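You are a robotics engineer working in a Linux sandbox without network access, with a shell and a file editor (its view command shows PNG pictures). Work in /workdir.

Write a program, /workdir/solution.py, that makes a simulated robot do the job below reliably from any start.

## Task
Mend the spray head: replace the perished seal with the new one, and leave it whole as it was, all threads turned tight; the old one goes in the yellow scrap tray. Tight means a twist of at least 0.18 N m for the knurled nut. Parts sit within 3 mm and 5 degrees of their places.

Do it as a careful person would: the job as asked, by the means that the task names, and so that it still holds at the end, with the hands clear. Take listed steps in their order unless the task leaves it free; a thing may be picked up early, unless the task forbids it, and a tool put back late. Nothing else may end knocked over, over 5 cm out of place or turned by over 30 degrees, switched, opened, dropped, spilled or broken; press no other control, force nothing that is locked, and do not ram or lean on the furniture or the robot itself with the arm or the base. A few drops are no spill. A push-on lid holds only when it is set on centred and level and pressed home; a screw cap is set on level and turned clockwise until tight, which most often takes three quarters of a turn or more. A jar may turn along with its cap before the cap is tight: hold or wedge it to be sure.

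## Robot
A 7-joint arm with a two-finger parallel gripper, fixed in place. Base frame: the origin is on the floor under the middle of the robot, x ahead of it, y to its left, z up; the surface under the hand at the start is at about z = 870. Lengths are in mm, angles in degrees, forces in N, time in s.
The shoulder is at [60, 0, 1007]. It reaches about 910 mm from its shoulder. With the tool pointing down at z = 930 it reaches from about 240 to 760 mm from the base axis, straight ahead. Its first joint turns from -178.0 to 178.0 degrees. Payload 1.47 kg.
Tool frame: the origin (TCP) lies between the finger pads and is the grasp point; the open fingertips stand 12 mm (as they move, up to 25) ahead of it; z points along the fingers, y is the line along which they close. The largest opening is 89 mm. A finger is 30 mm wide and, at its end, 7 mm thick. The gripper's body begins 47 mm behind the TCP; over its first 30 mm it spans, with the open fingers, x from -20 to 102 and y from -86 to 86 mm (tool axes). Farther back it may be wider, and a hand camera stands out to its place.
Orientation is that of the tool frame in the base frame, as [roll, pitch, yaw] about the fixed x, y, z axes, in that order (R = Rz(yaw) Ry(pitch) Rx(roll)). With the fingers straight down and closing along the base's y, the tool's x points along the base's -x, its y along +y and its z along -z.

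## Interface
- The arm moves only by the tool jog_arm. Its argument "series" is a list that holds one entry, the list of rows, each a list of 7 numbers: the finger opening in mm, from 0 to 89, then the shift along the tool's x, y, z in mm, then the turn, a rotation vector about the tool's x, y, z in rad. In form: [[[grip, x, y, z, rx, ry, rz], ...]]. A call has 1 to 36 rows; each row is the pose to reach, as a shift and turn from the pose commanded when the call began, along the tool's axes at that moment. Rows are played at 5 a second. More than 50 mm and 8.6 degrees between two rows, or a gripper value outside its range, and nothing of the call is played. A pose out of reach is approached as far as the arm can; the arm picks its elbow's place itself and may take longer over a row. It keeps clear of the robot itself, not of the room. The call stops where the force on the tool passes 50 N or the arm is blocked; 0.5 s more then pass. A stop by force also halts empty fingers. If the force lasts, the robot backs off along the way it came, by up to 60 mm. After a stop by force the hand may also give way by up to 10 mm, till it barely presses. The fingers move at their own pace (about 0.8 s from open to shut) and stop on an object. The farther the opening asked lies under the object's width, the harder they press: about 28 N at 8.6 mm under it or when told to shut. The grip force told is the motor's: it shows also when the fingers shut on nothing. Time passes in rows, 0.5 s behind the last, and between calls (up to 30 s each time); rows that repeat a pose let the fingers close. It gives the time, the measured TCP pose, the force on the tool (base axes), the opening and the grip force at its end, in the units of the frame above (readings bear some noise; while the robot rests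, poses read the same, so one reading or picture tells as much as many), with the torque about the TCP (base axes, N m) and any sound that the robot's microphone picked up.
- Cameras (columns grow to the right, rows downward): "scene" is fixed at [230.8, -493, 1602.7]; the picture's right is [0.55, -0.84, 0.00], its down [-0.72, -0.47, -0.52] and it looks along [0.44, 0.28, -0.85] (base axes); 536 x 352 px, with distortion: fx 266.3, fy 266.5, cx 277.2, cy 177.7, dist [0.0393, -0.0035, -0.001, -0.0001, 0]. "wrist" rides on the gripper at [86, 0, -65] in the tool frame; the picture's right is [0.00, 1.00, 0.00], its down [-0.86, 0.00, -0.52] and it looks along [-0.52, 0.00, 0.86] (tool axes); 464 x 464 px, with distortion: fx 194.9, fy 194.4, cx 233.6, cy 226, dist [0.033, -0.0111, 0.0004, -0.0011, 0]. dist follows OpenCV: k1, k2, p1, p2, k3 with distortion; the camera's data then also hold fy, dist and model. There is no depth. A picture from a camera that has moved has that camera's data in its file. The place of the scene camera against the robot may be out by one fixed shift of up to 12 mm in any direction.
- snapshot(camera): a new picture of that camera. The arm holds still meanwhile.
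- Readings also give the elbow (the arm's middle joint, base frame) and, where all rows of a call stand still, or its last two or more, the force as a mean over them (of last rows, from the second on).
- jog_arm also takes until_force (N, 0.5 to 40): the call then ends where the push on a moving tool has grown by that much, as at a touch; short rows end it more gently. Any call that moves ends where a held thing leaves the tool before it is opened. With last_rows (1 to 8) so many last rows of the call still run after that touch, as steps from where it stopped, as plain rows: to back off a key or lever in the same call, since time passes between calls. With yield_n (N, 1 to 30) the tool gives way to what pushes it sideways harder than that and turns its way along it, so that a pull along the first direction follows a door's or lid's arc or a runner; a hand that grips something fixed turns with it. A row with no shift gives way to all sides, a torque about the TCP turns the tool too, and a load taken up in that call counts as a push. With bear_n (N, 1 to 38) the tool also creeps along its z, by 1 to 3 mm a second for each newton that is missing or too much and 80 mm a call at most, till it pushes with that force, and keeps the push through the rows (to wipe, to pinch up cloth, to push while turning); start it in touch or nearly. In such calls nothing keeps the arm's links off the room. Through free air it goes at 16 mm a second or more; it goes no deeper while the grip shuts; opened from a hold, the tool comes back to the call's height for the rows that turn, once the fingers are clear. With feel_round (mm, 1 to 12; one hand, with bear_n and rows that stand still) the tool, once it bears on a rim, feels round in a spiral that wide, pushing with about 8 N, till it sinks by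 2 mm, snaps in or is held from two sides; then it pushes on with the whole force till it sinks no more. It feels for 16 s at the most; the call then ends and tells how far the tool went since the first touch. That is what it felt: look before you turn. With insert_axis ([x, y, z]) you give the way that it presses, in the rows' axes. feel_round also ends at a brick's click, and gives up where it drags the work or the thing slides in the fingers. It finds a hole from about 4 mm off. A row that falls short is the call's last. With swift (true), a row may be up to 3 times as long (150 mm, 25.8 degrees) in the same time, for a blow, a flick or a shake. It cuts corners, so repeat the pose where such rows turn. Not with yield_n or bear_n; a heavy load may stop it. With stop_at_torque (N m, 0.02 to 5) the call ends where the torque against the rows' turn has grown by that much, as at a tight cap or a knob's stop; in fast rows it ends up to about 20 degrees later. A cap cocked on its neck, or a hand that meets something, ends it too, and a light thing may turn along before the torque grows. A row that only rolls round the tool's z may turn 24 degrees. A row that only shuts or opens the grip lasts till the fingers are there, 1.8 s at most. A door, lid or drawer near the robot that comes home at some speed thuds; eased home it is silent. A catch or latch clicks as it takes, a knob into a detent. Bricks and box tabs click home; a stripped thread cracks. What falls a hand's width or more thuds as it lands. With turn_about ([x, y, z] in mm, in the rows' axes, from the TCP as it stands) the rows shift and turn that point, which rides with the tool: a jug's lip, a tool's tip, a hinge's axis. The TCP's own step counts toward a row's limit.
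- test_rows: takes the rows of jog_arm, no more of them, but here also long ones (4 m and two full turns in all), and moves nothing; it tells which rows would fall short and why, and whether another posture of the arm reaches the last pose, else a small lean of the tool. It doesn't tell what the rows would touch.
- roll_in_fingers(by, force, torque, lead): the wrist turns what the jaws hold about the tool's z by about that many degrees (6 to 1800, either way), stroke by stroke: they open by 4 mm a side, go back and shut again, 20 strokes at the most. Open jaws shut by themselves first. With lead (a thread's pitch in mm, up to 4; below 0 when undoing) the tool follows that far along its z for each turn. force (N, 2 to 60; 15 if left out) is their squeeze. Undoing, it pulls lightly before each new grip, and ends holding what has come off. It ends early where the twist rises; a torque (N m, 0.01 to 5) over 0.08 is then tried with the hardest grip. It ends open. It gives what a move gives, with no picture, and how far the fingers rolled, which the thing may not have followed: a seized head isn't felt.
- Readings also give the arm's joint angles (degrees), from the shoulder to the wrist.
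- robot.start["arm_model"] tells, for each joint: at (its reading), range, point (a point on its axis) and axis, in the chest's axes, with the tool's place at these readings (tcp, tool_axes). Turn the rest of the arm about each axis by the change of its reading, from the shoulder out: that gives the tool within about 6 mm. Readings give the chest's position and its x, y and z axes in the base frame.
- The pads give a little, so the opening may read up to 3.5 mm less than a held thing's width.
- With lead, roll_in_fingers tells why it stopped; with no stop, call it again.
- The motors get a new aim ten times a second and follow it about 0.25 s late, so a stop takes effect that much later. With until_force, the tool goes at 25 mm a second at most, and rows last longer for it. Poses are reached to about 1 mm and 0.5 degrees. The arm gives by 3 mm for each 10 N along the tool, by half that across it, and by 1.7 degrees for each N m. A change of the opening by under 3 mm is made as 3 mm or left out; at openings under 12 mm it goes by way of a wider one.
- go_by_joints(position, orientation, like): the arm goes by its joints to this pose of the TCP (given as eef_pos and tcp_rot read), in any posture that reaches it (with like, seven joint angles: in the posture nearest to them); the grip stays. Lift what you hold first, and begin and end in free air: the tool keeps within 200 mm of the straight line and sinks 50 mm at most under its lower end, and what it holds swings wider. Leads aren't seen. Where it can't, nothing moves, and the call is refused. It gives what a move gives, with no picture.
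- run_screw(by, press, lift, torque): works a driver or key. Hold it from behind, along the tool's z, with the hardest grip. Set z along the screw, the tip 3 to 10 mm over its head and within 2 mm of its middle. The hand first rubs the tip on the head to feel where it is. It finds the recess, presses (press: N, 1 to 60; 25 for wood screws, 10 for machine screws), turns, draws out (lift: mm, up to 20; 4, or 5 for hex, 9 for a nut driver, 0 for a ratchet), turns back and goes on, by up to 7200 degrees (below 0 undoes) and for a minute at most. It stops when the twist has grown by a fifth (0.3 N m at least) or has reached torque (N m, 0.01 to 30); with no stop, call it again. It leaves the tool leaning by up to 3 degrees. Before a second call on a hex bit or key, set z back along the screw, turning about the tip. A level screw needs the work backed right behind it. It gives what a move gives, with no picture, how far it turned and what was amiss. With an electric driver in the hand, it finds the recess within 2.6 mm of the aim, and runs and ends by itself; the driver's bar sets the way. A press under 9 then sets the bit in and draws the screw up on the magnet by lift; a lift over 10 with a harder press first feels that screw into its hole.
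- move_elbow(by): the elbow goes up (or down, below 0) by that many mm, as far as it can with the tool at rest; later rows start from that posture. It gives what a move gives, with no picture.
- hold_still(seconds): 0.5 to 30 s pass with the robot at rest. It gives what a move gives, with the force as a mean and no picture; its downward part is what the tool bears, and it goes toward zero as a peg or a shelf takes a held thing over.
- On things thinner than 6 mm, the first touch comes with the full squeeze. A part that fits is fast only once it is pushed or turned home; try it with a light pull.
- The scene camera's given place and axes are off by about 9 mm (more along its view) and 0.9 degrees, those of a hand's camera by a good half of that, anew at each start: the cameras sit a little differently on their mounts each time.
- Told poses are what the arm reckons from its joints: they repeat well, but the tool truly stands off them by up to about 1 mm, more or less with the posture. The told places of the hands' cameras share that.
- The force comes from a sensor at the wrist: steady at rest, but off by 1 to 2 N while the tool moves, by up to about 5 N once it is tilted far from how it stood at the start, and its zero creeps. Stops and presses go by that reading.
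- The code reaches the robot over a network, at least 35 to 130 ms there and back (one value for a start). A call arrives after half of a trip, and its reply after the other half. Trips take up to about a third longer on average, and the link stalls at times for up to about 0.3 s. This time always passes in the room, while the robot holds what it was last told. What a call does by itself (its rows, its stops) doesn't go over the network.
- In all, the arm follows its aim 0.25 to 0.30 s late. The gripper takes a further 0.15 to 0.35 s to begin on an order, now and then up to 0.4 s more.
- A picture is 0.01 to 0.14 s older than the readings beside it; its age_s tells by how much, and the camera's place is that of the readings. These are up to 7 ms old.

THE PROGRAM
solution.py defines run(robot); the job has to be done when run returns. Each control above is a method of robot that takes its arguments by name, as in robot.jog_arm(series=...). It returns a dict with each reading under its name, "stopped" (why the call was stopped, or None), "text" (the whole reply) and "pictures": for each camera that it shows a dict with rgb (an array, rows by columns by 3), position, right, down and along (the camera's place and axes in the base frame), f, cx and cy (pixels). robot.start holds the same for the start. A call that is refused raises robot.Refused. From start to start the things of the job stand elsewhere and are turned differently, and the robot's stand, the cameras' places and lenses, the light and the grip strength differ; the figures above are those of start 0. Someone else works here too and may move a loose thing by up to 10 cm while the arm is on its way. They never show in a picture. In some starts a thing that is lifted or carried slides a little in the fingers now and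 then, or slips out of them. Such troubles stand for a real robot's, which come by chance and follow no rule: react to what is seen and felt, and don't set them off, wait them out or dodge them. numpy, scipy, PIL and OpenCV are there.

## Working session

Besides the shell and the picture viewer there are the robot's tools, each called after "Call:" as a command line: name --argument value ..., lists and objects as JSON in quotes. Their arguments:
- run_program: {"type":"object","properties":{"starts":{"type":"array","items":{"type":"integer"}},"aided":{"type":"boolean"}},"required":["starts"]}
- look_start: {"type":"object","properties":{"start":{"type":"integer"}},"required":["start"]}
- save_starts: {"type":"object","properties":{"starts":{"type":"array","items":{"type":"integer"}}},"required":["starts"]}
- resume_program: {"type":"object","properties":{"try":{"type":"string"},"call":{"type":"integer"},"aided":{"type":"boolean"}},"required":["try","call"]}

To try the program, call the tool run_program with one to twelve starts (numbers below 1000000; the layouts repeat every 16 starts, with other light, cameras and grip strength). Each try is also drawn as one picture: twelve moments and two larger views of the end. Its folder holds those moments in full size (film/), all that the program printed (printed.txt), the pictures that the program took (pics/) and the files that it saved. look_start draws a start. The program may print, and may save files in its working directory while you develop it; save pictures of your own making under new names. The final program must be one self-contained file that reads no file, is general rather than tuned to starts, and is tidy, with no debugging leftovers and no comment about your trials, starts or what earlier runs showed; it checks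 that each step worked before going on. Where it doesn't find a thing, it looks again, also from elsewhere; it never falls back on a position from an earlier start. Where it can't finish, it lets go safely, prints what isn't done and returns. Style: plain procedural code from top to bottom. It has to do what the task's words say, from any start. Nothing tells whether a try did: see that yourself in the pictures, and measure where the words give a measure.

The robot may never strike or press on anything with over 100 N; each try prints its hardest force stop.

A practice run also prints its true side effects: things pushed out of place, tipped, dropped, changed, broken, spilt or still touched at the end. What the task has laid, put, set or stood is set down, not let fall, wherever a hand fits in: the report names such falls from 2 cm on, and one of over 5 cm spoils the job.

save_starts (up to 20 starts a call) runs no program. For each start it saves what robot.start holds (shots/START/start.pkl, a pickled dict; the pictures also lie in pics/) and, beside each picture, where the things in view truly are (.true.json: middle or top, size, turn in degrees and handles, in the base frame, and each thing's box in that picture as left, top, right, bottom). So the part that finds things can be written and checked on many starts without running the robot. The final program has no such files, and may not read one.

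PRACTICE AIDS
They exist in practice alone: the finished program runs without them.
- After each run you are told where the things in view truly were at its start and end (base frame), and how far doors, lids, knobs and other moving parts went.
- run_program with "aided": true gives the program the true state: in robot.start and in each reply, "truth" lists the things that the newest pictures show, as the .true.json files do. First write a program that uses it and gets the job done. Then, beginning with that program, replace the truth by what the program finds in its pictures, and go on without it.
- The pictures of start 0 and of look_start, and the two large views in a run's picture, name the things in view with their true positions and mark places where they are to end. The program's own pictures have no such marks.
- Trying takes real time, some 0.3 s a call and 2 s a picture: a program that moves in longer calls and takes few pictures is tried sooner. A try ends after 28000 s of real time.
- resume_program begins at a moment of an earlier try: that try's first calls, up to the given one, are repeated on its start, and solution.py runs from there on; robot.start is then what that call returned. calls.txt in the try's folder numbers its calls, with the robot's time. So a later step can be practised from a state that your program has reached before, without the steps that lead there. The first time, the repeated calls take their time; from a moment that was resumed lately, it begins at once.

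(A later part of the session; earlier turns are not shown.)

Call:
run_program --starts '[220,209,211,215,104,105,106,107,109,111]' --aided true

```text
start 220: the program ran to its end; ended at 681 s after 345 calls; force stops 0; side effects: none; picture: runs/032_start220/film.png
truly, at the start (base frame, mm): spray head middle [657.0, -130.0, 926.0], turned -136.0 degrees; new seal middle [602.0, -232.0, 891.0], turned -135.0 degrees; spray plate middle [657.0, -130.0, 950.0], turned -136.0 degrees; guard ring middle [657.0, -130.0, 955.0], turned -136.0 degrees; knurled nut middle [657.0, -130.0, 968.0], turned -136.0 degrees; yellow scrap tray top [621.0, -307.0, 879.0], turned 136.0 degrees; repair board middle [640.0, -145.0, 882.0], turned -135.0 degrees; steel parts dish middle [354.0, -283.0, 891.0], turned -135.0 degrees
truly, at the end (base frame, mm): spray head middle [658.0, -129.0, 926.0], turned -137.0 degrees; spray plate middle [659.0, -129.0, 950.0], turned -69.0 degrees; guard ring middle [659.0, -129.0, 955.0], turned -141.0 degrees; knurled nut middle [658.0, -129.0, 968.0], turned -171.0 degrees; perished seal middle [625.0, -310.0, 882.0], turned -130.0 degrees; yellow scrap tray top [621.0, -308.0, 879.0], turned 135.0 degrees; repair board middle [641.0, -145.0, 882.0], turned -135.0 degrees; scrap tray middle [622.0, -308.0, 884.0], turned 135.0 degrees; laundry plug fuse drawer middle [856.0, -233.0, 1030.0], slid to -0.0 (shut 0.0, open 135.0); urn lid knob drawer middle [856.0, -233.0, 1115.0], slid to 0.0 (shut 0.0, open 135.0); laundry control knob drawer middle [728.0, -361.0, 1030.0], slid to 0.0 (shut 0.0, open 135.0); urn control knob drawer middle [728.0, -361.0, 1115.0], slid to -0.0 (shut 0.0, open 135.0); peeler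 control knob drawer middle [856.0, -233.0, 1200.0], slid to 0.0 (shut 0.0, open 135.0); steel parts dish middle [354.0, -283.0, 891.0], turned -135.0 degrees; peeler hose tail drawer middle [728.0, -361.0, 1200.0], slid to 0.0 (shut 0.0, open 135.0); sink sealing ring drawer middle [856.0, -233.0, 1285.0], slid to -0.0 (shut 0.0, open 135.0)
truly, parts that move: peeler table foot drawer slides from 0 (shut) to 135 (open) mm: 0 at the start, 0 to 0 on the way, 0 at the end; urn plug fuse drawer slides from 0 (shut) to 135 (open) mm: 0 at the start, 0 to 0 on the way, 0 at the end; laundry plug fuse drawer slides from 0 (shut) to 135 (open) mm: -0 at the start, -0 to -0 on the way, -0 at the end; urn lid knob drawer slides from 0 (shut) to 135 (open) mm: 0 at the start, 0 to 0 on the way, 0 at the end; laundry control knob drawer slides from 0 (shut) to 135 (open) mm: 0 at the start, 0 to 0 on the way, 0 at the end; urn control knob drawer slides from 0 (shut) to 135 (open) mm: -0 at the start, -0 to -0 on the way, -0 at the end; peeler control knob drawer slides from 0 (shut) to 135 (open) mm: 0 at the start, 0 to 0 on the way, 0 at the end; peeler hose tail drawer slides from 0 (shut) to 135 (open) mm: 0 at the start, 0 to 0 on the way, 0 at the end
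[('disc', 'park'), ('nut', 'park'), ('plate', 'park')]
the nut slipped out of the fingers; trying again
the plate slipped out of the fingers; trying again
the disc slipped out of the fingers; trying again
The spray head is mended.
t 680.8 real 1441 cpu 82

start 209: the program ran to its end; ended at 409 s after 141 calls; force stops 0; side effects: none; picture: runs/032_start209/film.png
truly, at the start (base frame, mm): spray head middle [614.0, -161.0, 926.0], turned -145.0 degrees; new seal middle [567.0, -267.0, 891.0], turned -135.0 degrees; spray plate middle [614.0, -161.0, 950.0], turned -145.0 degrees; guard ring middle [614.0, -161.0, 955.0], turned -145.0 degrees; knurled nut middle [614.0, -161.0, 968.0], turned -145.0 degrees; yellow scrap tray top [488.0, -297.0, 882.0], turned -135.0 degrees; steel parts dish middle [318.0, -318.0, 891.0], turned -135.0 degrees; scrap tray middle [488.0, -297.0, 887.0], turned -135.0 degrees; peeler table foot drawer middle [566.0, -523.0, 1200.0], slid to 0.0 (shut 0.0, open 135.0); urn plug fuse drawer middle [566.0, -523.0, 1115.0], slid to 0.0 (shut 0.0, open 135.0); sink table foot drawer middle [566.0, -523.0, 1285.0], slid to 0.0 (shut 0.0, open 135.0); laundry table foot drawer middle [566.0, -523.0, 1030.0], slid to 0.0 (shut 0.0, open 135.0); peeler tap washer drawer middle [438.0, -651.0, 1200.0], slid to 0.0 (shut 0.0, open 135.0); urn tap aerator drawer middle [438.0, -651.0, 1115.0], slid to 0.0 (shut 0.0, open 135.0); sink control knob drawer middle [438.0, -651.0, 1285.0], slid to -0.0 (shut 0.0, open 135.0); laundry lamp starter drawer middle [438.0, -651.0, 1030.0], slid to 0.0 (shut 0.0, open 135.0)
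truly, at the end (base frame, mm): spray head middle [614.0, -161.0, 926.0], turned -145.0 degrees; new seal middle [567.0, -267.0, 891.0], turned -135.0 degrees; swirl disc middle [614.0, -161.0, 952.0], turned -145.0 degrees; spray plate middle [138.0, 144.0, 56.0], turned 10.0 degrees; guard ring middle [454.0, -106.0, 879.0], turned -143.0 degrees; knurled nut middle [511.0, -49.0, 878.0], turned -18.0 degrees; yellow scrap tray top [488.0, -297.0, 882.0], turned -135.0 degrees; steel parts dish middle [318.0, -318.0, 891.0], turned -135.0 degrees; scrap tray middle [488.0, -297.0, 887.0], turned -135.0 degrees; repair board middle [604.0, -180.0, 882.0], turned -135.0 degrees
truly, parts that move: peeler table foot drawer slides from 0 (shut) to 135 (open) mm: 0 at the start, 0 to 0 on the way, 0 at the end; urn plug fuse drawer slides from 0 (shut) to 135 (open) mm: 0 at the start, 0 to 0 on the way, 0 at the end; sink table foot drawer slides from 0 (shut) to 135 (open) mm: 0 at the start, 0 to 0 on the way, 0 at the end; laundry table foot drawer slides from 0 (shut) to 135 (open) mm: 0 at the start, 0 to 0 on the way, 0 at the end; peeler tap washer drawer slides from 0 (shut) to 135 (open) mm: 0 at the start, 0 to 0 on the way, 0 at the end; urn tap aerator drawer slides from 0 (shut) to 135 (open) mm: 0 at the start, 0 to 0 on the way, 0 at the end; sink control knob drawer slides from 0 (shut) to 135 (open) mm: -0 at the start, -0 to -0 on the way, -0 at the end; laundry lamp starter drawer slides from 0 (shut) to 135 (open) mm: 0 at the start, 0 to 0 on the way, 0 at the end
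[('old seal', 'scrap'), ('new seal', 'fit'), ('plate', 'park')]
the plate slipped out of the fingers; trying again
Not done: the plate is lost.
t 408.9 real 992 cpu 172

start 211: the program ran to its end; ended at 329 s after 160 calls; force stops 0; side effects: old seal was dropped, not set down; picture: runs/032_start211/film.png
truly, at the start (base frame, mm): spray head middle [510.0, -359.0, 926.0], turned -141.0 degrees; new seal middle [426.0, -479.0, 891.0], turned -135.0 degrees; spray plate middle [510.0, -359.0, 950.0], turned -141.0 degrees; guard ring middle [510.0, -359.0, 955.0], turned -141.0 degrees; knurled nut middle [510.0, -359.0, 968.0], turned -141.0 degrees; yellow scrap tray top [346.0, -509.0, 882.0], turned -135.0 degrees; spray head leaflet middle [749.0, -62.0, 1003.0], turned -126.0 degrees
truly, at the end (base frame, mm): spray head middle [510.0, -360.0, 926.0], turned -140.0 degrees; new seal middle [426.0, -480.0, 891.0], turned -135.0 degrees; swirl disc middle [263.0, -364.0, 874.0], turned -150.0 degrees; spray plate middle [447.0, -178.0, 880.0], turned 178.0 degrees; guard ring middle [334.0, -294.0, 879.0], turned -144.0 degrees; knurled nut middle [390.0, -236.0, 878.0], turned -55.0 degrees; perished seal middle [468.0, -416.0, 882.0], turned 118.0 degrees; yellow scrap tray top [346.0, -509.0, 882.0], turned -135.0 degrees; repair board middle [463.0, -393.0, 882.0], turned -135.0 degrees; scrap tray middle [346.0, -509.0, 887.0], turned -135.0 degrees; steel parts dish middle [177.0, -530.0, 891.0], turned -135.0 degrees; laundry control knob drawer middle [552.0, -608.0, 1030.0], slid to 0.0 (shut 0.0, open 135.0); urn control knob drawer middle [552.0, -608.0, 1115.0], slid to -0.0 (shut 0.0, open 135.0); peeler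 hose tail drawer middle [552.0, -608.0, 1200.0], slid to 0.0 (shut 0.0, open 135.0); laundry plug fuse drawer middle [679.0, -481.0, 1030.0], slid to -0.0 (shut 0.0, open 135.0); urn lid knob drawer middle [679.0, -481.0, 1115.0], slid to 0.0 (shut 0.0, open 135.0)
truly, parts that move: laundry plug fuse drawer slides from 0 (shut) to 135 (open) mm: -0 at the start, -0 to -0 on the way, -0 at the end; urn lid knob drawer slides from 0 (shut) to 135 (open) mm: 0 at the start, 0 to 0 on the way, 0 at the end; laundry control knob drawer slides from 0 (shut) to 135 (open) mm: 0 at the start, 0 to 0 on the way, 0 at the end; urn control knob drawer slides from 0 (shut) to 135 (open) mm: -0 at the start, -0 to -0 on the way, -0 at the end; peeler control knob drawer slides from 0 (shut) to 135 (open) mm: 0 at the start, 0 to 0 on the way, 0 at the end; peeler hose tail drawer slides from 0 (shut) to 135 (open) mm: 0 at the start, 0 to 0 on the way, 0 at the end; laundry sealing ring drawer slides from 0 (shut) to 135 (open) mm: 0 at the start, 0 to 0 on the way, 0 at the end; urn sealing ring drawer slides from 0 (shut) to 135 (open) mm: 0 at the start, 0 to 0 on the way, 0 at the end
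[('disc', 'park'), ('old seal', 'scrap'), ('plate', 'fit')]
the disc slipped out of the fingers; trying again
the old seal slipped out of the fingers; trying again
Not done: there is no room for the hand.
t 329.0 real 685 cpu 72

start 215: the program ran to its end; ended at 749 s after 371 calls; force stops 0; side effects: none; picture: runs/032_start215/film.png
truly, at the start (base frame, mm): spray head middle [675.0, -250.0, 926.0], turned -125.0 degrees; new seal middle [602.0, -373.0, 891.0], turned -135.0 degrees; spray plate middle [675.0, -250.0, 950.0], turned -125.0 degrees; guard ring middle [675.0, -250.0, 955.0], turned -125.0 degrees; knurled nut middle [675.0, -250.0, 968.0], turned -125.0 degrees; yellow scrap tray top [521.0, -305.0, 882.0], turned -112.0 degrees; scrap tray middle [521.0, -305.0, 887.0], turned -112.0 degrees; steel parts dish middle [354.0, -424.0, 891.0], turned -135.0 degrees; repair board middle [640.0, -286.0, 882.0], turned -135.0 degrees; peeler hose tail drawer middle [728.0, -502.0, 1200.0], slid to 0.0 (shut 0.0, open 135.0); peeler table foot drawer middle [601.0, -629.0, 1200.0], slid to 0.0 (shut 0.0, open 135.0); urn control knob drawer middle [728.0, -502.0, 1115.0], slid to -0.0 (shut 0.0, open 135.0); urn plug fuse drawer middle [601.0, -629.0, 1115.0], slid to 0.0 (shut 0.0, open 135.0); sink hose tail drawer middle [728.0, -502.0, 1285.0], slid to 0.0 (shut 0.0, open 135.0); sink table foot drawer middle [601.0, -629.0, 1285.0], slid to 0.0 (shut 0.0, open 135.0); table foot middle [623.0, -595.0, 1029.0], turned 114.0 degrees
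truly, at the end (base frame, mm): spray head middle [675.0, -251.0, 926.0], turned -125.0 degrees; spray plate middle [675.0, -252.0, 950.0], turned -176.0 degrees; guard ring middle [676.0, -252.0, 955.0], turned -134.0 degrees; knurled nut middle [675.0, -251.0, 968.0], turned -69.0 degrees; perished seal middle [522.0, -307.0, 886.0], turned -172.0 degrees; yellow scrap tray top [521.0, -305.0, 882.0], turned -112.0 degrees; repair board middle [640.0, -287.0, 882.0], turned -135.0 degrees; scrap tray middle [521.0, -305.0, 887.0], turned -112.0 degrees; laundry plug fuse drawer middle [856.0, -375.0, 1030.0], slid to -0.0 (shut 0.0, open 135.0); urn lid knob drawer middle [856.0, -375.0, 1115.0], slid to 0.0 (shut 0.0, open 135.0); laundry control knob drawer middle [728.0, -502.0, 1030.0], slid to 0.0 (shut 0.0, open 135.0); peeler control knob drawer middle [856.0, -375.0, 1200.0], slid to 0.0 (shut 0.0, open 135.0); urn control knob drawer middle [728.0, -502.0, 1115.0], slid to -0.0 (shut 0.0, open 135.0); peeler hose tail drawer middle [728.0, -502.0, 1200.0], slid to 0.0 (shut 0.0, open 135.0); steel parts dish middle [354.0, -424.0, 891.0], turned -135.0 degrees; laundry sealing ring drawer middle [983.0, -248.0, 1030.0], slid to 0.0 (shut 0.0, open 135.0)
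truly, parts that move: peeler hose tail drawer slides from 0 (shut) to 135 (open) mm: 0 at the start, 0 to 0 on the way, 0 at the end; peeler table foot drawer slides from 0 (shut) to 135 (open) mm: 0 at the start, 0 to 0 on the way, 0 at the end; urn control knob drawer slides from 0 (shut) to 135 (open) mm: -0 at the start, -0 to -0 on the way, -0 at the end; urn plug fuse drawer slides from 0 (shut) to 135 (open) mm: 0 at the start, 0 to 0 on the way, 0 at the end; sink hose tail drawer slides from 0 (shut) to 135 (open) mm: 0 at the start, 0 to 0 on the way, 0 at the end; sink table foot drawer slides from 0 (shut) to 135 (open) mm: 0 at the start, 0 to 0 on the way, 0 at the end; laundry plug fuse drawer slides from 0 (shut) to 135 (open) mm: -0 at the start, -0 to -0 on the way, -0 at the end; urn lid knob drawer slides from 0 (shut) to 135 (open) mm: 0 at the start, 0 to 0 on the way, 0 at the end
[('disc', 'park'), ('nut', 'fit'), ('plate', 'fit')]
the disc slipped out of the fingers; trying again
the plate slipped out of the fingers; trying again
the nut slipped out of the fingers; trying again
The spray head is mended.
t 748.9 real 1499 cpu 120

start 104: the program ran to its end; ended at 800 s after 438 calls; force stops 0; side effects: none; picture: runs/032_start104/film.png
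truly, at the start (base frame, mm): spray head middle [591.0, -125.0, 926.0], turned -150.0 degrees; new seal middle [496.0, -267.0, 891.0], turned -135.0 degrees; spray plate middle [591.0, -125.0, 950.0], turned -150.0 degrees; guard ring middle [591.0, -125.0, 955.0], turned -150.0 degrees; knurled nut middle [591.0, -125.0, 968.0], turned -150.0 degrees; yellow scrap tray top [415.0, -203.0, 882.0], turned 89.0 degrees; scrap tray middle [415.0, -203.0, 887.0], turned 89.0 degrees; repair board middle [534.0, -180.0, 882.0], turned -135.0 degrees
truly, at the end (base frame, mm): spray head middle [588.0, -127.0, 926.0], turned -151.0 degrees; spray plate middle [588.0, -127.0, 950.0], turned -80.0 degrees; guard ring middle [588.0, -127.0, 955.0], turned -158.0 degrees; knurled nut middle [588.0, -127.0, 968.0], turned -95.0 degrees; perished seal middle [413.0, -206.0, 886.0], turned -177.0 degrees; yellow scrap tray top [414.0, -204.0, 882.0], turned 89.0 degrees; repair board middle [532.0, -181.0, 882.0], turned -135.0 degrees; scrap tray middle [414.0, -204.0, 887.0], turned 89.0 degrees; laundry plug fuse drawer middle [750.0, -269.0, 1030.0], slid to -0.0 (shut 0.0, open 135.0); urn lid knob drawer middle [750.0, -269.0, 1115.0], slid to 0.0 (shut 0.0, open 135.0); peeler control knob drawer middle [750.0, -269.0, 1200.0], slid to 0.0 (shut 0.0, open 135.0); spray head leaflet middle [730.0, 218.0, 1003.0], turned -135.0 degrees; laundry control knob drawer middle [622.0, -396.0, 1030.0], slid to 0.0 (shut 0.0, open 135.0); urn control knob drawer middle [622.0, -396.0, 1115.0], slid to -0.0 (shut 0.0, open 135.0); laundry sealing ring drawer middle [877.0, -141.0, 1030.0], slid to 0.0 (shut 0.0, open 135.0); urn sealing ring drawer middle [877.0, -141.0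, 1115.0], slid to 0.0 (shut 0.0, open 135.0)
truly, parts that move: peeler hose tail drawer slides from 0 (shut) to 135 (open) mm: 0 at the start, 0 to 0 on the way, 0 at the end; urn control knob drawer slides from 0 (shut) to 135 (open) mm: -0 at the start, -0 to -0 on the way, -0 at the end; sink hose tail drawer slides from 0 (shut) to 135 (open) mm: 0 at the start, 0 to 0 on the way, 0 at the end; laundry control knob drawer slides from 0 (shut) to 135 (open) mm: 0 at the start, 0 to 0 on the way, 0 at the end; peeler table foot drawer slides from 0 (shut) to 135 (open) mm: 0 at the start, 0 to 0 on the way, 0 at the end; urn plug fuse drawer slides from 0 (shut) to 135 (open) mm: 0 at the start, 0 to 0 on the way, 0 at the end; sink table foot drawer slides from 0 (shut) to 135 (open) mm: 0 at the start, 0 to 0 on the way, 0 at the end; peeler control knob drawer slides from 0 (shut) to 135 (open) mm: 0 at the start, 0 to 0 on the way, 0 at the end
[('ring', 'fit'), ('plate', 'fit'), ('plate', 'park')]
the plate slipped out of the fingers; trying again
the old seal does not come away; trying again
the old seal does not come away; trying again
the old seal does not come away; trying again
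the old seal does not come away; trying again
the old seal does not come away; trying again
the old seal does not come away; trying again
the old seal does not come away; trying again
the old seal does not come away; trying again
the old seal does not come away; trying again
the plate slipped out of the fingers; trying again
the ring slipped out of the fingers; trying again
The spray head is mended.
t 799.8 real 1570 cpu 98

start 105: the program ran to its end; ended at 414 s after 147 calls; force stops 0; side effects: none; picture: runs/032_start105/film.png
truly, at the start (base frame, mm): spray head middle [617.0, -90.0, 926.0], turned -131.0 degrees; new seal middle [567.0, -197.0, 891.0], turned -135.0 degrees; spray plate middle [617.0, -90.0, 950.0], turned -131.0 degrees; guard ring middle [617.0, -90.0, 955.0], turned -131.0 degrees; knurled nut middle [617.0, -90.0, 968.0], turned -131.0 degrees; yellow scrap tray top [496.0, -154.0, 882.0], turned 148.0 degrees; scrap tray middle [496.0, -154.0, 887.0], turned 148.0 degrees; peeler hose tail drawer middle [693.0, -325.0, 1200.0], slid to 0.0 (shut 0.0, open 135.0); urn control knob drawer middle [693.0, -325.0, 1115.0], slid to -0.0 (shut 0.0, open 135.0); sink hose tail drawer middle [693.0, -325.0, 1285.0], slid to 0.0 (shut 0.0, open 135.0); peeler table foot drawer middle [566.0, -453.0, 1200.0], slid to 0.0 (shut 0.0, open 135.0); steel parts dish middle [318.0, -247.0, 891.0], turned -135.0 degrees; urn plug fuse drawer middle [566.0, -453.0, 1115.0], slid to 0.0 (shut 0.0, open 135.0); sink table foot drawer middle [566.0, -453.0, 1285.0], slid to 0.0 (shut 0.0, open 135.0); table foot middle [588.0, -418.0, 1029.0], turned 114.0 degrees; laundry control knob drawer middle [693.0, -325.0, 1030.0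], slid to 0.0 (shut 0.0, open 135.0)
truly, at the end (base frame, mm): spray head middle [617.0, -90.0, 926.0], turned -131.0 degrees; new seal middle [567.0, -197.0, 891.0], turned -135.0 degrees; swirl disc middle [617.0, -90.0, 952.0], turned -131.0 degrees; spray plate middle [626.0, -12.0, 904.0], turned -162.0 degrees; guard ring middle [461.0, -41.0, 879.0], turned -128.0 degrees; knurled nut middle [518.0, 16.0, 878.0], turned -3.0 degrees; perished seal middle [617.0, -90.0, 944.0], turned -131.0 degrees; yellow scrap tray top [497.0, -154.0, 882.0], turned 148.0 degrees; steel parts dish middle [318.0, -247.0, 891.0], turned -135.0 degrees; scrap tray middle [497.0, -154.0, 887.0], turned 148.0 degrees; repair board middle [605.0, -110.0, 882.0], turned -135.0 degrees
truly, parts that move: peeler hose tail drawer slides from 0 (shut) to 135 (open) mm: 0 at the start, 0 to 0 on the way, 0 at the end; urn control knob drawer slides from 0 (shut) to 135 (open) mm: -0 at the start, -0 to -0 on the way, -0 at the end; sink hose tail drawer slides from 0 (shut) to 135 (open) mm: 0 at the start, 0 to 0 on the way, 0 at the end; peeler table foot drawer slides from 0 (shut) to 135 (open) mm: 0 at the start, 0 to 0 on the way, 0 at the end; urn plug fuse drawer slides from 0 (shut) to 135 (open) mm: 0 at the start, 0 to 0 on the way, 0 at the end; sink table foot drawer slides from 0 (shut) to 135 (open) mm: 0 at the start, 0 to 0 on the way, 0 at the end; laundry control knob drawer slides from 0 (shut) to 135 (open) mm: 0 at the start, 0 to 0 on the way, 0 at the end; laundry table foot drawer slides from 0 (shut) to 135 (open) mm: 0 at the start, 0 to 0 on the way, 0 at the end
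[('new seal', 'fit'), ('plate', 'park'), ('plate', 'park')]
the plate slipped out of the fingers; trying again
Not done: the plate is lost.
t 414.3 real 955 cpu 172

start 106: the program ran to its end; ended at 875 s after 442 calls; force stops 0; side effects: none; picture: runs/032_start106/film.png
truly, at the start (base frame, mm): spray head middle [628.0, -91.0, 926.0], turned -121.0 degrees; new seal middle [567.0, -197.0, 891.0], turned -135.0 degrees; spray plate middle [628.0, -91.0, 950.0], turned -121.0 degrees; guard ring middle [628.0, -91.0, 955.0], turned -121.0 degrees; knurled nut middle [628.0, -91.0, 968.0], turned -121.0 degrees; yellow scrap tray top [488.0, -226.0, 882.0], turned -135.0 degrees; steel parts dish middle [318.0, -247.0, 891.0], turned -135.0 degrees; scrap tray middle [488.0, -226.0, 887.0], turned -135.0 degrees; urn plug fuse drawer middle [566.0, -453.0, 1115.0], slid to 0.0 (shut 0.0, open 135.0); peeler table foot drawer middle [566.0, -453.0, 1200.0], slid to 0.0 (shut 0.0, open 135.0); repair board middle [605.0, -110.0, 882.0], turned -135.0 degrees; urn control knob drawer middle [693.0, -325.0, 1115.0], slid to -0.0 (shut 0.0, open 135.0); laundry table foot drawer middle [566.0, -453.0, 1030.0], slid to 0.0 (shut 0.0, open 135.0); peeler hose tail drawer middle [693.0, -325.0, 1200.0], slid to 0.0 (shut 0.0, open 135.0); sink table foot drawer middle [566.0, -453.0, 1285.0], slid to 0.0 (shut 0.0, open 135.0); laundry control knob drawer middle [693.0, -325.0, 1030.0], slid to 0.0 (shut 0.0, open 135.0)
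truly, at the end (base frame, mm): spray head middle [631.0, -92.0, 926.0], turned -121.0 degrees; spray plate middle [631.0, -92.0, 950.0], turned 88.0 degrees; guard ring middle [630.0, -92.0, 955.0], turned 151.0 degrees; knurled nut middle [631.0, -92.0, 968.0], turned -9.0 degrees; perished seal middle [489.0, -228.0, 886.0], turned 169.0 degrees; yellow scrap tray top [489.0, -227.0, 882.0], turned -135.0 degrees; repair board middle [606.0, -110.0, 882.0], turned -135.0 degrees; scrap tray middle [489.0, -227.0, 887.0], turned -135.0 degrees; laundry plug fuse drawer middle [820.0, -198.0, 1030.0], slid to -0.0 (shut 0.0, open 135.0); urn lid knob drawer middle [820.0, -198.0, 1115.0], slid to 0.0 (shut 0.0, open 135.0); laundry control knob drawer middle [693.0, -325.0, 1030.0], slid to 0.0 (shut 0.0, open 135.0); urn control knob drawer middle [693.0, -325.0, 1115.0], slid to -0.0 (shut 0.0, open 135.0); peeler control knob drawer middle [820.0, -198.0, 1200.0], slid to 0.0 (shut 0.0, open 135.0); peeler hose tail drawer middle [693.0, -325.0, 1200.0], slid to 0.0 (shut 0.0, open 135.0); steel parts dish middle [318.0, -247.0, 891.0], turned -135.0 degrees; sink sealing ring drawer middle [820.0, -198.0, 1285.0], slid to -0.0 (shut 0.0, open 135.0)
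truly, parts that move: urn plug fuse drawer slides from 0 (shut) to 135 (open) mm: 0 at the start, 0 to 0 on the way, 0 at the end; peeler table foot drawer slides from 0 (shut) to 135 (open) mm: 0 at the start, 0 to 0 on the way, 0 at the end; urn control knob drawer slides from 0 (shut) to 135 (open) mm: -0 at the start, -0 to -0 on the way, -0 at the end; laundry table foot drawer slides from 0 (shut) to 135 (open) mm: 0 at the start, 0 to 0 on the way, 0 at the end; peeler hose tail drawer slides from 0 (shut) to 135 (open) mm: 0 at the start, 0 to 0 on the way, 0 at the end; sink table foot drawer slides from 0 (shut) to 135 (open) mm: 0 at the start, 0 to 0 on the way, 0 at the end; laundry control knob drawer slides from 0 (shut) to 135 (open) mm: 0 at the start, 0 to 0 on the way, 0 at the end; sink hose tail drawer slides from 0 (shut) to 135 (open) mm: 0 at the start, 0 to 0 on the way, 0 at the end
[('ring', 'park'), ('nut', 'fit'), ('plate', 'park')]
the ring slipped out of the fingers; trying again
the ring was not caught; trying again
the plate slipped out of the fingers; trying again
the nut slipped out of the fingers; trying again
The spray head is mended.
t 875.0 real 1707 cpu 130

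start 107: the program ran to its end; ended at 587 s after 341 calls; force stops 0; side effects: none; picture: runs/032_start107/film.png
truly, at the start (base frame, mm): spray head middle [555.0, 65.0, 926.0], turned -107.0 degrees; new seal middle [590.0, -88.0, 891.0], turned -90.0 degrees; spray plate middle [555.0, 65.0, 950.0], turned -107.0 degrees; guard ring middle [555.0, 65.0, 955.0], turned -107.0 degrees; knurled nut middle [555.0, 65.0, 968.0], turned -107.0 degrees; yellow scrap tray top [555.0, -165.0, 882.0], turned -90.0 degrees; spray head leaflet middle [449.0, 438.0, 1003.0], turned -98.0 degrees
truly, at the end (base frame, mm): spray head middle [556.0, 62.0, 926.0], turned -107.0 degrees; spray plate middle [556.0, 62.0, 950.0], turned -89.0 degrees; guard ring middle [556.0, 62.0, 955.0], turned -112.0 degrees; knurled nut middle [556.0, 62.0, 968.0], turned -61.0 degrees; perished seal middle [555.0, -169.0, 886.0], turned -174.0 degrees; yellow scrap tray top [555.0, -167.0, 882.0], turned -90.0 degrees; repair board middle [555.0, -1.0, 882.0], turned -90.0 degrees; scrap tray middle [555.0, -167.0, 887.0], turned -90.0 degrees; laundry plug fuse drawer middle [770.0, 90.0, 1030.0], slid to -0.0 (shut 0.0, open 135.0); urn lid knob drawer middle [770.0, 90.0, 1115.0], slid to 0.0 (shut 0.0, open 135.0); peeler control knob drawer middle [770.0, 90.0, 1200.0], slid to 0.0 (shut 0.0, open 135.0); laundry control knob drawer middle [770.0, -90.0, 1030.0], slid to 0.0 (shut 0.0, open 135.0); urn control knob drawer middle [770.0, -90.0, 1115.0], slid to -0.0 (shut 0.0, open 135.0); peeler hose tail drawer middle [770.0, -90.0, 1200.0], slid to 0.0 (shut 0.0, open 135.0); laundry sealing ring drawer middle [770.0, 270.0, 1030.0], slid to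 0.0 (shut 0.0, open 135.0); urn sealing ring drawer middle [770.0, 270.0, 1115.0], slid to 0.0 (shut 0.0, open 135.0)
truly, parts that move: peeler hose tail drawer slides from 0 (shut) to 135 (open) mm: 0 at the start, 0 to 0 on the way, 0 at the end; urn control knob drawer slides from 0 (shut) to 135 (open) mm: -0 at the start, -0 to -0 on the way, -0 at the end; sink hose tail drawer slides from 0 (shut) to 135 (open) mm: 0 at the start, 0 to 0 on the way, 0 at the end; peeler control knob drawer slides from 0 (shut) to 135 (open) mm: 0 at the start, 0 to 0 on the way, 0 at the end; urn lid knob drawer slides from 0 (shut) to 135 (open) mm: 0 at the start, 0 to 0 on the way, 0 at the end; sink sealing ring drawer slides from 0 (shut) to 135 (open) mm: -0 at the start, -0 to -0 on the way, -0 at the end; laundry plug fuse drawer slides from 0 (shut) to 135 (open) mm: -0 at the start, -0 to -0 on the way, -0 at the end; laundry control knob drawer slides from 0 (shut) to 135 (open) mm: 0 at the start, 0 to 0 on the way, 0 at the end
[('plate', 'fit'), ('ring', 'fit'), ('plate', 'fit')]
the plate slipped out of the fingers; trying again
the ring slipped out of the fingers; trying again
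The spray head is mended.
t 587.0 real 1274 cpu 45

start 109: the program ran to its end; ended at 541 s after 331 calls; force stops 0; side effects: none; picture: runs/032_start109/film.png
truly, at the start (base frame, mm): spray head middle [638.0, -234.0, 926.0], turned -128.0 degrees; new seal middle [567.0, -338.0, 891.0], turned -135.0 degrees; spray plate middle [638.0, -234.0, 950.0], turned -128.0 degrees; guard ring middle [638.0, -234.0, 955.0], turned -128.0 degrees; knurled nut middle [638.0, -234.0, 968.0], turned -128.0 degrees; yellow scrap tray top [488.0, -368.0, 882.0], turned -135.0 degrees; scrap tray middle [488.0, -368.0, 887.0], turned -135.0 degrees; repair board middle [605.0, -251.0, 882.0], turned -135.0 degrees; steel parts dish middle [318.0, -389.0, 891.0], turned -135.0 degrees; peeler hose tail drawer middle [693.0, -467.0, 1200.0], slid to 0.0 (shut 0.0, open 135.0); urn control knob drawer middle [693.0, -467.0, 1115.0], slid to -0.0 (shut 0.0, open 135.0); sink hose tail drawer middle [693.0, -467.0, 1285.0], slid to 0.0 (shut 0.0, open 135.0); laundry control knob drawer middle [693.0, -467.0, 1030.0], slid to 0.0 (shut 0.0, open 135.0); plug fuse middle [795.0, -329.0, 1035.0], turned 130.0 degrees; peeler control knob drawer middle [820.0, -339.0, 1200.0], slid to 0.0 (shut 0.0, open 135.0); peeler table foot drawer middle [566.0, -594.0, 1200.0], slid to 0.0 (shut 0.0, open 135.0)
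truly, at the end (base frame, mm): spray head middle [638.0, -234.0, 926.0], turned -128.0 degrees; new seal middle [594.0, -297.0, 882.0], turned 51.0 degrees; swirl disc middle [395.0, -248.0, 874.0], turned -127.0 degrees; spray plate middle [396.0, -159.0, 880.0], turned -126.0 degrees; guard ring middle [581.0, -68.0, 879.0], turned -122.0 degrees; knurled nut middle [523.0, -121.0, 878.0], turned 3.0 degrees; perished seal middle [488.0, -369.0, 886.0], turned 162.0 degrees; yellow scrap tray top [488.0, -368.0, 882.0], turned -135.0 degrees; repair board middle [605.0, -251.0, 882.0], turned -135.0 degrees; scrap tray middle [488.0, -368.0, 887.0], turned -135.0 degrees; laundry control knob drawer middle [693.0, -467.0, 1030.0], slid to 0.0 (shut 0.0, open 135.0); urn control knob drawer middle [693.0, -467.0, 1115.0], slid to -0.0 (shut 0.0, open 135.0); steel parts dish middle [318.0, -389.0, 891.0], turned -135.0 degrees; laundry plug fuse drawer middle [820.0, -339.0, 1030.0], slid to -0.0 (shut 0.0, open 135.0); urn lid knob drawer middle [820.0, -339.0, 1115.0], slid to 0.0 (shut 0.0, open 135.0); peeler hose tail drawer middle [693.0, -467.0, 1200.0], slid to 0.0 (shut 0.0, open 135.0)
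truly, parts that move: peeler hose tail drawer slides from 0 (shut) to 135 (open) mm: 0 at the start, 0 to 0 on the way, 0 at the end; urn control knob drawer slides from 0 (shut) to 135 (open) mm: -0 at the start, -0 to -0 on the way, -0 at the end; sink hose tail drawer slides from 0 (shut) to 135 (open) mm: 0 at the start, 0 to 0 on the way, 0 at the end; laundry control knob drawer slides from 0 (shut) to 135 (open) mm: 0 at the start, 0 to 0 on the way, 0 at the end; peeler control knob drawer slides from 0 (shut) to 135 (open) mm: 0 at the start, 0 to 0 on the way, 0 at the end; peeler table foot drawer slides from 0 (shut) to 135 (open) mm: 0 at the start, 0 to 0 on the way, 0 at the end; laundry plug fuse drawer slides from 0 (shut) to 135 (open) mm: -0 at the start, -0 to -0 on the way, -0 at the end; urn lid knob drawer slides from 0 (shut) to 135 (open) mm: 0 at the start, 0 to 0 on the way, 0 at the end
[('new seal', 'fit'), ('ring', 'park'), ('plate', 'fit')]
the ring slipped out of the fingers; trying again
the new seal slipped out of the fingers; trying again
the new seal slipped out of the fingers; trying again
the new seal was not caught; trying again
the new seal was not caught; trying again
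the new seal was not caught; trying again
the new seal was not caught; trying again
the new seal was not caught; trying again
the new seal was not caught; trying again
the new seal was not caught; trying again
the new seal was not caught; trying again
the new seal was not caught; trying again
the new seal was not caught; trying again
the new seal was not caught; trying again
the new seal was not caught; trying again
Not done: the new seal could not be put in its place.
t 540.7 real 957 cpu 87

start 111: the program ran to its end; ended at 716 s after 397 calls; force stops 0; side effects: none; picture: runs/032_start111/film.png
truly, at the start (base frame, mm): spray head middle [517.0, -193.0, 926.0], turned -131.0 degrees; new seal middle [461.0, -303.0, 891.0], turned -135.0 degrees; spray plate middle [517.0, -193.0, 950.0], turned -131.0 degrees; guard ring middle [517.0, -193.0, 955.0], turned -131.0 degrees; knurled nut middle [517.0, -193.0, 968.0], turned -131.0 degrees; yellow scrap tray top [382.0, -332.0, 882.0], turned -135.0 degrees; plug fuse middle [402.0, -565.0, 1120.0], turned 110.0 degrees; peeler table foot drawer middle [460.0, -559.0, 1200.0], slid to 0.0 (shut 0.0, open 135.0); sink table foot drawer middle [460.0, -559.0, 1285.0], slid to 0.0 (shut 0.0, open 135.0); steel parts dish middle [212.0, -354.0, 891.0], turned -135.0 degrees; urn plug fuse drawer middle [460.0, -559.0, 1115.0], slid to 0.0 (shut 0.0, open 135.0); peeler tap washer drawer middle [332.0, -686.0, 1200.0], slid to 0.0 (shut 0.0, open 135.0); sink control knob drawer middle [332.0, -686.0, 1285.0], slid to -0.0 (shut 0.0, open 135.0); peeler hose tail drawer middle [587.0, -431.0, 1200.0], slid to 0.0 (shut 0.0, open 135.0); sink hose tail drawer middle [587.0, -431.0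, 1285.0], slid to 0.0 (shut 0.0, open 135.0); scrap tray middle [382.0, -332.0, 887.0], turned -135.0 degrees
truly, at the end (base frame, mm): spray head middle [516.0, -195.0, 926.0], turned -131.0 degrees; spray plate middle [517.0, -196.0, 950.0], turned -137.0 degrees; guard ring middle [517.0, -196.0, 955.0], turned 91.0 degrees; knurled nut middle [516.0, -195.0, 968.0], turned -77.0 degrees; perished seal middle [381.0, -334.0, 886.0], turned 158.0 degrees; yellow scrap tray top [382.0, -333.0, 882.0], turned -135.0 degrees; repair board middle [498.0, -217.0, 882.0], turned -135.0 degrees; scrap tray middle [382.0, -333.0, 887.0], turned -135.0 degrees; laundry plug fuse drawer middle [714.0, -304.0, 1030.0], slid to -0.0 (shut 0.0, open 135.0); urn lid knob drawer middle [714.0, -304.0, 1115.0], slid to 0.0 (shut 0.0, open 135.0); laundry control knob drawer middle [587.0, -431.0, 1030.0], slid to 0.0 (shut 0.0, open 135.0); urn control knob drawer middle [587.0, -431.0, 1115.0], slid to -0.0 (shut 0.0, open 135.0); peeler control knob drawer middle [714.0, -304.0, 1200.0], slid to 0.0 (shut 0.0, open 135.0); steel parts dish middle [212.0, -354.0, 891.0], turned -135.0 degrees; peeler hose tail drawer middle [587.0, -431.0, 1200.0], slid to 0.0 (shut 0.0, open 135.0); sink sealing ring drawer middle [714.0, -304.0, 1285.0], slid to -0.0 (shut 0.0, open 135.0)
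truly, parts that move: peeler table foot drawer slides from 0 (shut) to 135 (open) mm: 0 at the start, 0 to 0 on the way, 0 at the end; sink table foot drawer slides from 0 (shut) to 135 (open) mm: 0 at the start, 0 to 0 on the way, 0 at the end; urn plug fuse drawer slides from 0 (shut) to 135 (open) mm: 0 at the start, 0 to 0 on the way, 0 at the end; peeler tap washer drawer slides from 0 (shut) to 135 (open) mm: 0 at the start, 0 to 0 on the way, 0 at the end; sink control knob drawer slides from 0 (shut) to 135 (open) mm: -0 at the start, -0 to -0 on the way, -0 at the end; peeler hose tail drawer slides from 0 (shut) to 135 (open) mm: 0 at the start, 0 to 0 on the way, 0 at the end; sink hose tail drawer slides from 0 (shut) to 135 (open) mm: 0 at the start, 0 to 0 on the way, 0 at the end; urn control knob drawer slides from 0 (shut) to 135 (open) mm: -0 at the start, -0 to -0 on the way, -0 at the end
[('ring', 'park'), ('ring', 'fit'), ('plate', 'fit')]
the ring slipped out of the fingers; trying again
the disc is not seen where it was; trying again
the plate slipped out of the fingers; trying again
the ring slipped out of the fingers; trying again
The spray head is mended.
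t 716.2 real 1483 cpu 99
```

```bash
cd /workdir/runs/; n=$(grep -n 'old seal scrap' 032_start104/log.txt | head -1 | cut -d: -f1); sed -n "$n,$((n+140))p" 032_start104/log.txt | grep -v '^travel\| pic \|^stance'| /workdir/dev2/lg 130 | awk 'NR<32 || NR>88'; grep 'TRUE' 032_start104/log.txt | head -20
```

```text
===== old seal scrap after call 123
  #124 254.6 1 g45  [471.9, 47.0, 926.2] F [-0.3, -0.3, 0.4] T -0.02 g 44.1 0.1  
  #125 256.2 5 g45  [550.2, -67.5, 1005.0] F [-0.3, -0.1, 0.5] T -0.02 g 44.1 0.0  
  #126 257.5 3 g45  [589.2, -125.8, 1005.1] F [-0.4, -0.3, 0.7] T 0.0 g 44.1 0.0  
head 0.75 0.84 [-0.47  0.06 32.  ] -0.02
  #128 260.3 10 g45 u4 [588.9, -125.5, 965.3] F [-0.2, -0.1, 0.5] T -0.01 g 44.1 0.0  
  #129 261.8 1 g31  [589.1, -125.1, 965.3] F [0.2, 0.7, 0.9] T -0.01 g 32.8 5.1  
  #130 263.0 9 g31 u5 [589.1, -124.9, 967.2] F [-0.1, 0.3, 1.1] T 0.0 g 32.8 5.1 stopped in row 3: the force on the tool changed b
  #131 263.8 1 g31  [589.3, -125.2, 966.6] F [0.5, 2.1, 2.4] T 0.0 g 32.8 4.7  
  #132 265.1 1 g42  [588.4, -125.8, 965.8] F [-0.4, -0.3, 0.4] T -0.01 g 41.6 0.1  
  #133 266.6 4 g42  [588.8, -126.1, 1005.6] F [-0.2, -0.3, 0.3] T -0.02 g 41.6 0.2  
>>> the old seal does not come away; trying again
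  #134 268.1 1 g45  [588.8, -126.0, 1005.6] F [-0.2, -0.2, 0.3] T -0.02 g 44.7 0.0  
head 0.75 0.85 [ 0.3  -0.15 32.  ] 0.04
  #136 271.2 11 g45 u4 [588.7, -126.1, 965.1] F [-0.4, -0.2, 0.6] T -0.01 g 44.3 0.0  
  #137 272.4 1 g31  [589.1, -125.4, 965.4] F [0.9, 1.9, 1.0] T 0.01 g 32.8 5.9  
  #138 273.6 9 g31 u5 [589.3, -125.5, 966.8] F [0.5, 0.2, 1.0] T -0.01 g 32.8 5.8 stopped in row 3: the force on the tool changed 
  #139 274.4 1 g31  [589.3, -125.2, 966.3] F [1.6, 1.1, 2.1] T -0.01 g 32.8 5.8  
  #140 275.9 1 g42  [588.7, -125.8, 964.5] F [-0.5, -0.2, 0.2] T -0.01 g 41.6 0.0  
  #141 277.3 4 g42  [589.1, -125.9, 1005.2] F [-0.6, -0.4, 0.0] T 0.0 g 41.6 0.1  
>>> the old seal does not come away; trying again
  #142 278.8 1 g45  [589.1, -126.1, 1005.2] F [-0.7, -0.3, 0.2] T -0.01 g 44.3 0.0  
      TRUE perished seal (589.0, -126.0, 944.0, -148.0, 0)
head 0.75 0.84 [-0.33 -0.09 32.  ] -0.02
  #144 281.6 10 g45 u4 [588.8, -125.9, 965.2] F [-0.3, -0.2, 0.4] T 0.0 g 44.3 0.0  
  #145 283.0 1 g31  [589.1, -125.5, 965.2] F [0.8, 0.8, 0.3] T -0.01 g 32.8 5.5  
  #146 284.1 9 g31 u5 [589.1, -125.7, 965.7] F [0.7, -0.1, 0.9] T -0.01 g 32.8 5.2 stopped in row 2: the force on the tool changed
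  #147 285.0 1 g31  [588.8, -125.6, 965.1] F [2.2, 0.3, 0.4] T 0.0 g 32.8 5.3  
  #148 286.2 1 g42  [588.4, -126.0, 964.8] F [-0.3, -0.2, 0.3] T 0.0 g 41.6 0.0  
  #149 287.7 4 g42  [588.2, -125.6, 1005.5] F [-0.5, -0.4, 0.4] T -0.01 g 41.6 0.1  
>>> the old seal does not come away; trying again
  #200 355.1 10 g45 u4 [588.1, -125.5, 964.7] F [-0.3, -0.4, 0.4] T -0.01 g 44.3 0.1  
  #201 356.6 1 g31  [588.1, -125.4, 965.3] F [0.2, 0.0, 0.6] T -0.01 g 32.8 5.5  
  #202 359.0 9 g31 u5 [588.0, -125.8, 1005.1] F [-0.3, -0.4, 0.0] T -0.02 g 32.8 5.4  
  #203 360.1 2 g31  [524.7, -154.6, 1005.1] F [-0.1, -0.5, 0.4] T -0.01 g 32.8 5.0  
  #204 361.8 5 g31  [413.7, -205.8, 927.8] F [-0.4, -0.5, 0.5] T -0.01 g 32.8 5.2  
      TRUE perished seal (414.0, -207.0, 907.0, -177.0, 1)
tray 0.97 [-1.55  1.8   1.2 ]
  #206 362.9 1 g31  [413.3, -204.1, 928.2] F [0.0, -0.3, 0.3] T -0.02 g 32.8 5.7  
  #207 364.6 5 g31 u3 [412.6, -204.5, 910.9] F [-0.1, -0.7, 0.2] T 0.0 g 32.8 5.5  
  #208 367.3 19 g31 u3 [413.0, -204.6, 907.1] F [-0.4, -0.3, 1.0] T -0.01 g 32.8 5.8 stopped in row 11: the force on the tool chan
  #209 368.6 1 g38  [413.0, -204.6, 907.1] F [-0.2, -0.6, 0.6] T -0.02 g 37.6 0.0  
  #210 369.8 3 g38  [412.6, -204.4, 934.5] F [-0.6, -0.5, 0.4] T -0.01 g 37.6 0.0  
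      TRUE perished seal (413.0, -205.0, 886.0, -177.0, 0)
part old seal 0.79 0.98 [-1.11  0.25  0.  ]
===== new seal fit after call 211
  #212 371.6 4 g45  [495.4, -268.1, 932.7] F [-0.3, -0.1, 0.5] T -0.01 g 44.3 0.1  
part new seal 0.86 0.8 [-0.98 -1.41  0.  ]
      TRUE spray head (591.0, -125.0, 926.0, -150.0, 0)
      TRUE new seal (496.0, -267.0, 891.0, -135.0, 0)
      TRUE spray plate (591.0, -125.0, 950.0, -150.0, 0)
      TRUE guard ring (591.0, -125.0, 955.0, -150.0, 0)
      TRUE knurled nut (591.0, -125.0, 968.0, -150.0, 0)
      TRUE scrap tray (415.0, -203.0, 887.0, 89.0, 0)
      TRUE repair board (534.0, -180.0, 882.0, -135.0, 0)
      TRUE steel parts dish (247.0, -318.0, 891.0, -135.0, 0)
      TRUE knurled nut (590.0, -125.0, 974.0, -21.0, 0)
      TRUE knurled nut (486.0, -25.0, 878.0, -31.0, 0)
      TRUE guard ring (430.0, -82.0, 879.0, -149.0, 0)
      TRUE swirl disc (590.0, -125.0, 952.0, -150.0, 0)
      TRUE spray plate (527.0, -31.0, 880.0, -150.0, 0)
      TRUE perished seal (590.0, -125.0, 944.0, -150.0, 0)
      TRUE swirl disc (473.0, 46.0, 874.0, -149.0, 0)
      TRUE perished seal (589.0, -126.0, 944.0, -148.0, 0)
      TRUE spray head (589.0, -126.0, 926.0, -150.0, 0)
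      TRUE perished seal (414.0, -207.0, 907.0, -177.0, 1)
      TRUE perished seal (413.0, -205.0, 886.0, -177.0, 0)
      TRUE new seal (588.0, -125.0, 984.0, -133.0, 1)
```

```bash
cd /workdir/runs/; n=$(grep -n 'new seal slipped' 032_start109/log.txt | head -1 | cut -d: -f1); sed -n "$((n-4)),$((n+75))p" 032_start109/log.txt | grep -v '^travel\| pic '| /workdir/dev2/lg 130; for r in 105 209; do echo; n=$(grep -n 'plate slipped' 032_start$r/log.txt | head -1 | cut -d: -f1); sed -n "$((n-5)),$((n+200))p" 032_start$r/log.txt | grep 'TRUE\|likely\|inspect\| pic\|INJ'| /workdir/dev2/lg 190 | head -14; done
```

```text
  #162 307.9 3 g31  [598.3, -292.7, 1005.4] F [1.0, -0.3, 0.1] T 0.0 g 34.0 8.1  
INJECT new seal [ 611.83 -273.05 1005.48]
  #163 309.4 4 g45  [610.7, -273.3, 1005.5] F [0.1, -0.4, 0.2] T 0.01 g 44.4 0.0  
>>> the new seal slipped out of the fingers; trying again
  #164 310.1 1 g45  [610.7, -273.3, 1005.6] F [0.0, -0.3, 0.3] T 0.01 g 44.4 0.1  
  #165 311.7 2 g70  [582.9, -244.8, 1032.0] F [0.3, -0.1, -0.1] T 0.0 g 70.4 0.0  
      TRUE new seal (614.0, -266.0, 906.0, -130.0, 0)
likely [(0.32, array([ 618., -223.,  956.])), (0.89, array([ 613., -267.,  910.])), (0.53, array([ 635., -236.,  910.]))]
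  #167 315.3 2 g70  [631.7, -220.3, 1031.4] F [0.3, 0.0, -0.2] T 0.0 g 70.4 0.0  
  #169 316.6 3 g70  [567.5, -283.9, 1031.2] F [0.6, -0.1, -0.1] T 0.0 g 70.4 0.0  
inspect new seal 0.45 [ 613.63 -266.28  909.38] 4.71
stance [424.0, 0.0] room -2.94
  #171 321.2 10 g47  [609.5, -275.5, 1031.3] F [-0.1, -0.2, 0.3] T 0.01 g 46.4 0.0  
  #172 322.5 3 g47  [609.1, -276.0, 947.2] F [0.1, -0.3, 0.0] T 0.01 g 46.4 0.0  
  #173 324.1 5 g47 u4 [609.8, -275.1, 927.6] F [0.4, -0.2, 0.4] T 0.0 g 46.4 0.0  
  #174 325.5 1 g31  [609.7, -275.1, 927.6] F [0.1, 0.0, 0.7] T 0.01 g 31.6 3.2  
  #175 327.1 5 g31 u5 [609.7, -275.2, 947.8] F [0.3, -0.1, -0.3] T 0.0 g 31.6 2.7  
  #176 328.5 3 g31  [610.1, -275.7, 1002.8] F [0.3, 0.0, -0.1] T -0.01 g 31.3 2.2 stopped in row 3: the held thing left the tool; 
>>> the new seal slipped out of the fingers; trying again
  #177 329.3 1 g31  [609.8, -275.6, 1005.3] F [0.2, 0.0, 0.1] T 0.0 g 31.3 1.9  
  #178 332.1 11 g70  [581.4, -247.5, 1031.6] F [0.2, -0.1, 0.0] T 0.01 g 70.4 0.1  
      TRUE new seal (594.0, -297.0, 882.0, 51.0, 180)
likely [(0.33, array([ 625., -231.,  948.])), (0.83, array([ 594., -297.,  886.])), (0.53, array([ 634., -235.,  910.]))]
  #180 335.3 1 g70  [612.1, -250.6, 1032.6] F [-0.1, -0.3, 0.5] T 0.01 g 70.4 0.0  
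  #182 336.6 3 g70  [548.2, -314.3, 1031.3] F [0.2, -0.3, 0.2] T 0.0 g 70.4 0.1  
inspect new seal 0.41 [ 592.31 -297.    886.11] 6.09
stance [468.0, 0.0] room -3.48
  #184 340.1 1 g47  [548.1, -314.5, 1031.2] F [0.0, -0.1, 0.2] T 0.01 g 47.3 0.0  
  #185 341.7 4 g47  [595.2, -307.2, 927.1] F [-0.1, 0.0, 0.0] T 0.01 g 47.3 0.0  
  #186 343.0 6 g47 u4 [595.7, -306.9, 923.9] F [-1.2, -0.2, 0.9] T 0.03 g 47.3 0.0 stopped in row 3: the force on the tool changed
  #187 343.8 1 g47  [596.1, -306.5, 924.9] F [0.1, 0.4, 0.2] T 0.01 g 47.3 0.0  
  #188 344.6 1 g47  [595.9, -307.0, 927.5] F [0.2, 0.0, 0.1] T 0.01 g 47.3 0.0  
>>> the new seal was not caught; trying again
  #189 345.9 3 g70  [596.0, -307.0, 1032.0] F [0.2, 0.0, 0.4] T 0.0 g 70.4 0.1  
  #190 347.5 5 g70  [564.0, -269.1, 1031.0] F [0.0, -0.1, -0.2] T 0.01 g 70.4 0.0  
  #191 348.3 1 g70  [563.9, -269.2, 1031.3] F [0.3, 0.0, 0.0] T 0.01 g 70.4 0.0  
likely [(0.28, array([ 622., -233.,  948.])), (0.82, array([ 594., -297.,  886.])), (0.59, array([ 636., -234.,  910.]))]
  #193 351.8 2 g70  [611.9, -251.2, 1031.0] F [0.2, -0.3, 0.1] T 0.01 g 70.4 0.0  
  #195 353.1 3 g70  [547.7, -315.1, 1032.3] F [-0.2, 0.2, 0.4] T 0.0 g 70.4 0.1  
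inspect new seal 0.39 [ 592.22 -296.76  886.49] 7.58
stance [468.0, 0.0] room -3.59
  #197 356.3 1 g47  [547.9, -315.3, 1032.1] F [0.0, 0.0, 0.2] T 0.0 g 47.3 0.1  
  #198 357.8 4 g47  [595.6, -307.0, 926.9] F [0.4, -0.1, -0.1] T 0.0 g 47.3 0.1  
  #199 359.0 6 g47 u4 [595.9, -306.7, 924.2] F [-0.4, 0.1, 0.7] T 0.02 g 47.3 0.0 stopped in row 3: the force on the tool changed 
  #200 359.8 1 g47  [595.1, -307.1, 925.5] F [0.2, 0.2, 0.0] T 0.0 g 47.3 0.1  
  #201 360.6 1 g47  [595.5, -307.2, 927.5] F [-0.1, 0.0, 0.2] T 0.0 g 47.3 0.1  
>>> the new seal was not caught; trying again
  #202 362.6 3 g70  [595.1, -307.3, 1030.5] F [0.2, 0.0, 0.3] T 0.01 g 70.4 0.0  
  #203 365.0 5 g70  [564.7, -268.8, 1031.4] F [0.1, 0.2, 0.3] T 0.0 g 70.4 0.0  
  #204 365.8 1 g70  [564.8, -268.8, 1031.5] F [0.0, 0.2, 0.3] T -0.01 g 70.4 0.0  
likely [(0.28, array([ 618., -234.,  948.])), (0.82, array([ 594., -298.,  886.])), (0.58, array([ 636., -235.,  910.]))]
  #206 369.2 2 g70  [612.2, -251.8, 1031.6] F [0.2, -0.6, 0.0] T 0.01 g 70.4 0.0  

INJECT plate [584.6   30.22 965.41]
#111 pic 16
      TRUE swirl disc (617.0, -90.0, 952.0, -131.0, 0)
      TRUE spray plate (626.0, -12.0, 904.0, -162.0, 111)
      TRUE perished seal (617.0, -90.0, 944.0, -131.0, 0)
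likely [(0.21, array([624., -84., 960.])), (0.19, array([591.,   7., 922.])), (0.19, array([620., 142., 922.])), (0.45, array([467., -25., 908.])), (0.33, array([608.,  -4., 922.]))]
#113 pic 17
#115 pic 18
inspect plate -0.29 [458.2  -38.45 892.86] 19.84
inspect upturned plate -0.34 [456.07 -35.7  899.33] 11.78
#117 pic 19
likely [(0.21, array([615., -97., 960.])), (0.2, array([612.,  -2., 908.])), (0.19, array([576.,  -2., 908.])), (0.4, array([469., -26., 908.])), (0.31, array([608.,  -4., 922.]))]
#119 pic 20
#121 pic 21

INJECT plate [ 599.98 -111.11 1008.31]
#109 pic 16
      TRUE swirl disc (614.0, -161.0, 952.0, -145.0, 0)
      TRUE spray plate (138.0, 144.0, 56.0, 10.0, 2)
      TRUE perished seal (614.0, -161.0, 944.0, -145.0, 0)
likely [(0.19, array([ 613., -147.,  960.])), (0.18, array([ 631., -142.,  922.])), (0.17, array([ 469., -109.,  922.])), (0.39, array([ 464., -102.,  898.])), (0.37, array([ 619., -166.,  8
#111 pic 17
      TRUE spray plate (138.0, 144.0, 56.0, 10.0, 0)
#113 pic 18
inspect plate -0.29 [ 451.54 -105.67  890.59] 17.64
inspect upturned plate -0.38 [ 453.4  -106.79  889.29] 15.07
#115 pic 19
#117 pic 20
inspect plate -0.24 [ 613.54 -163.77  911.31] 2.95
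```

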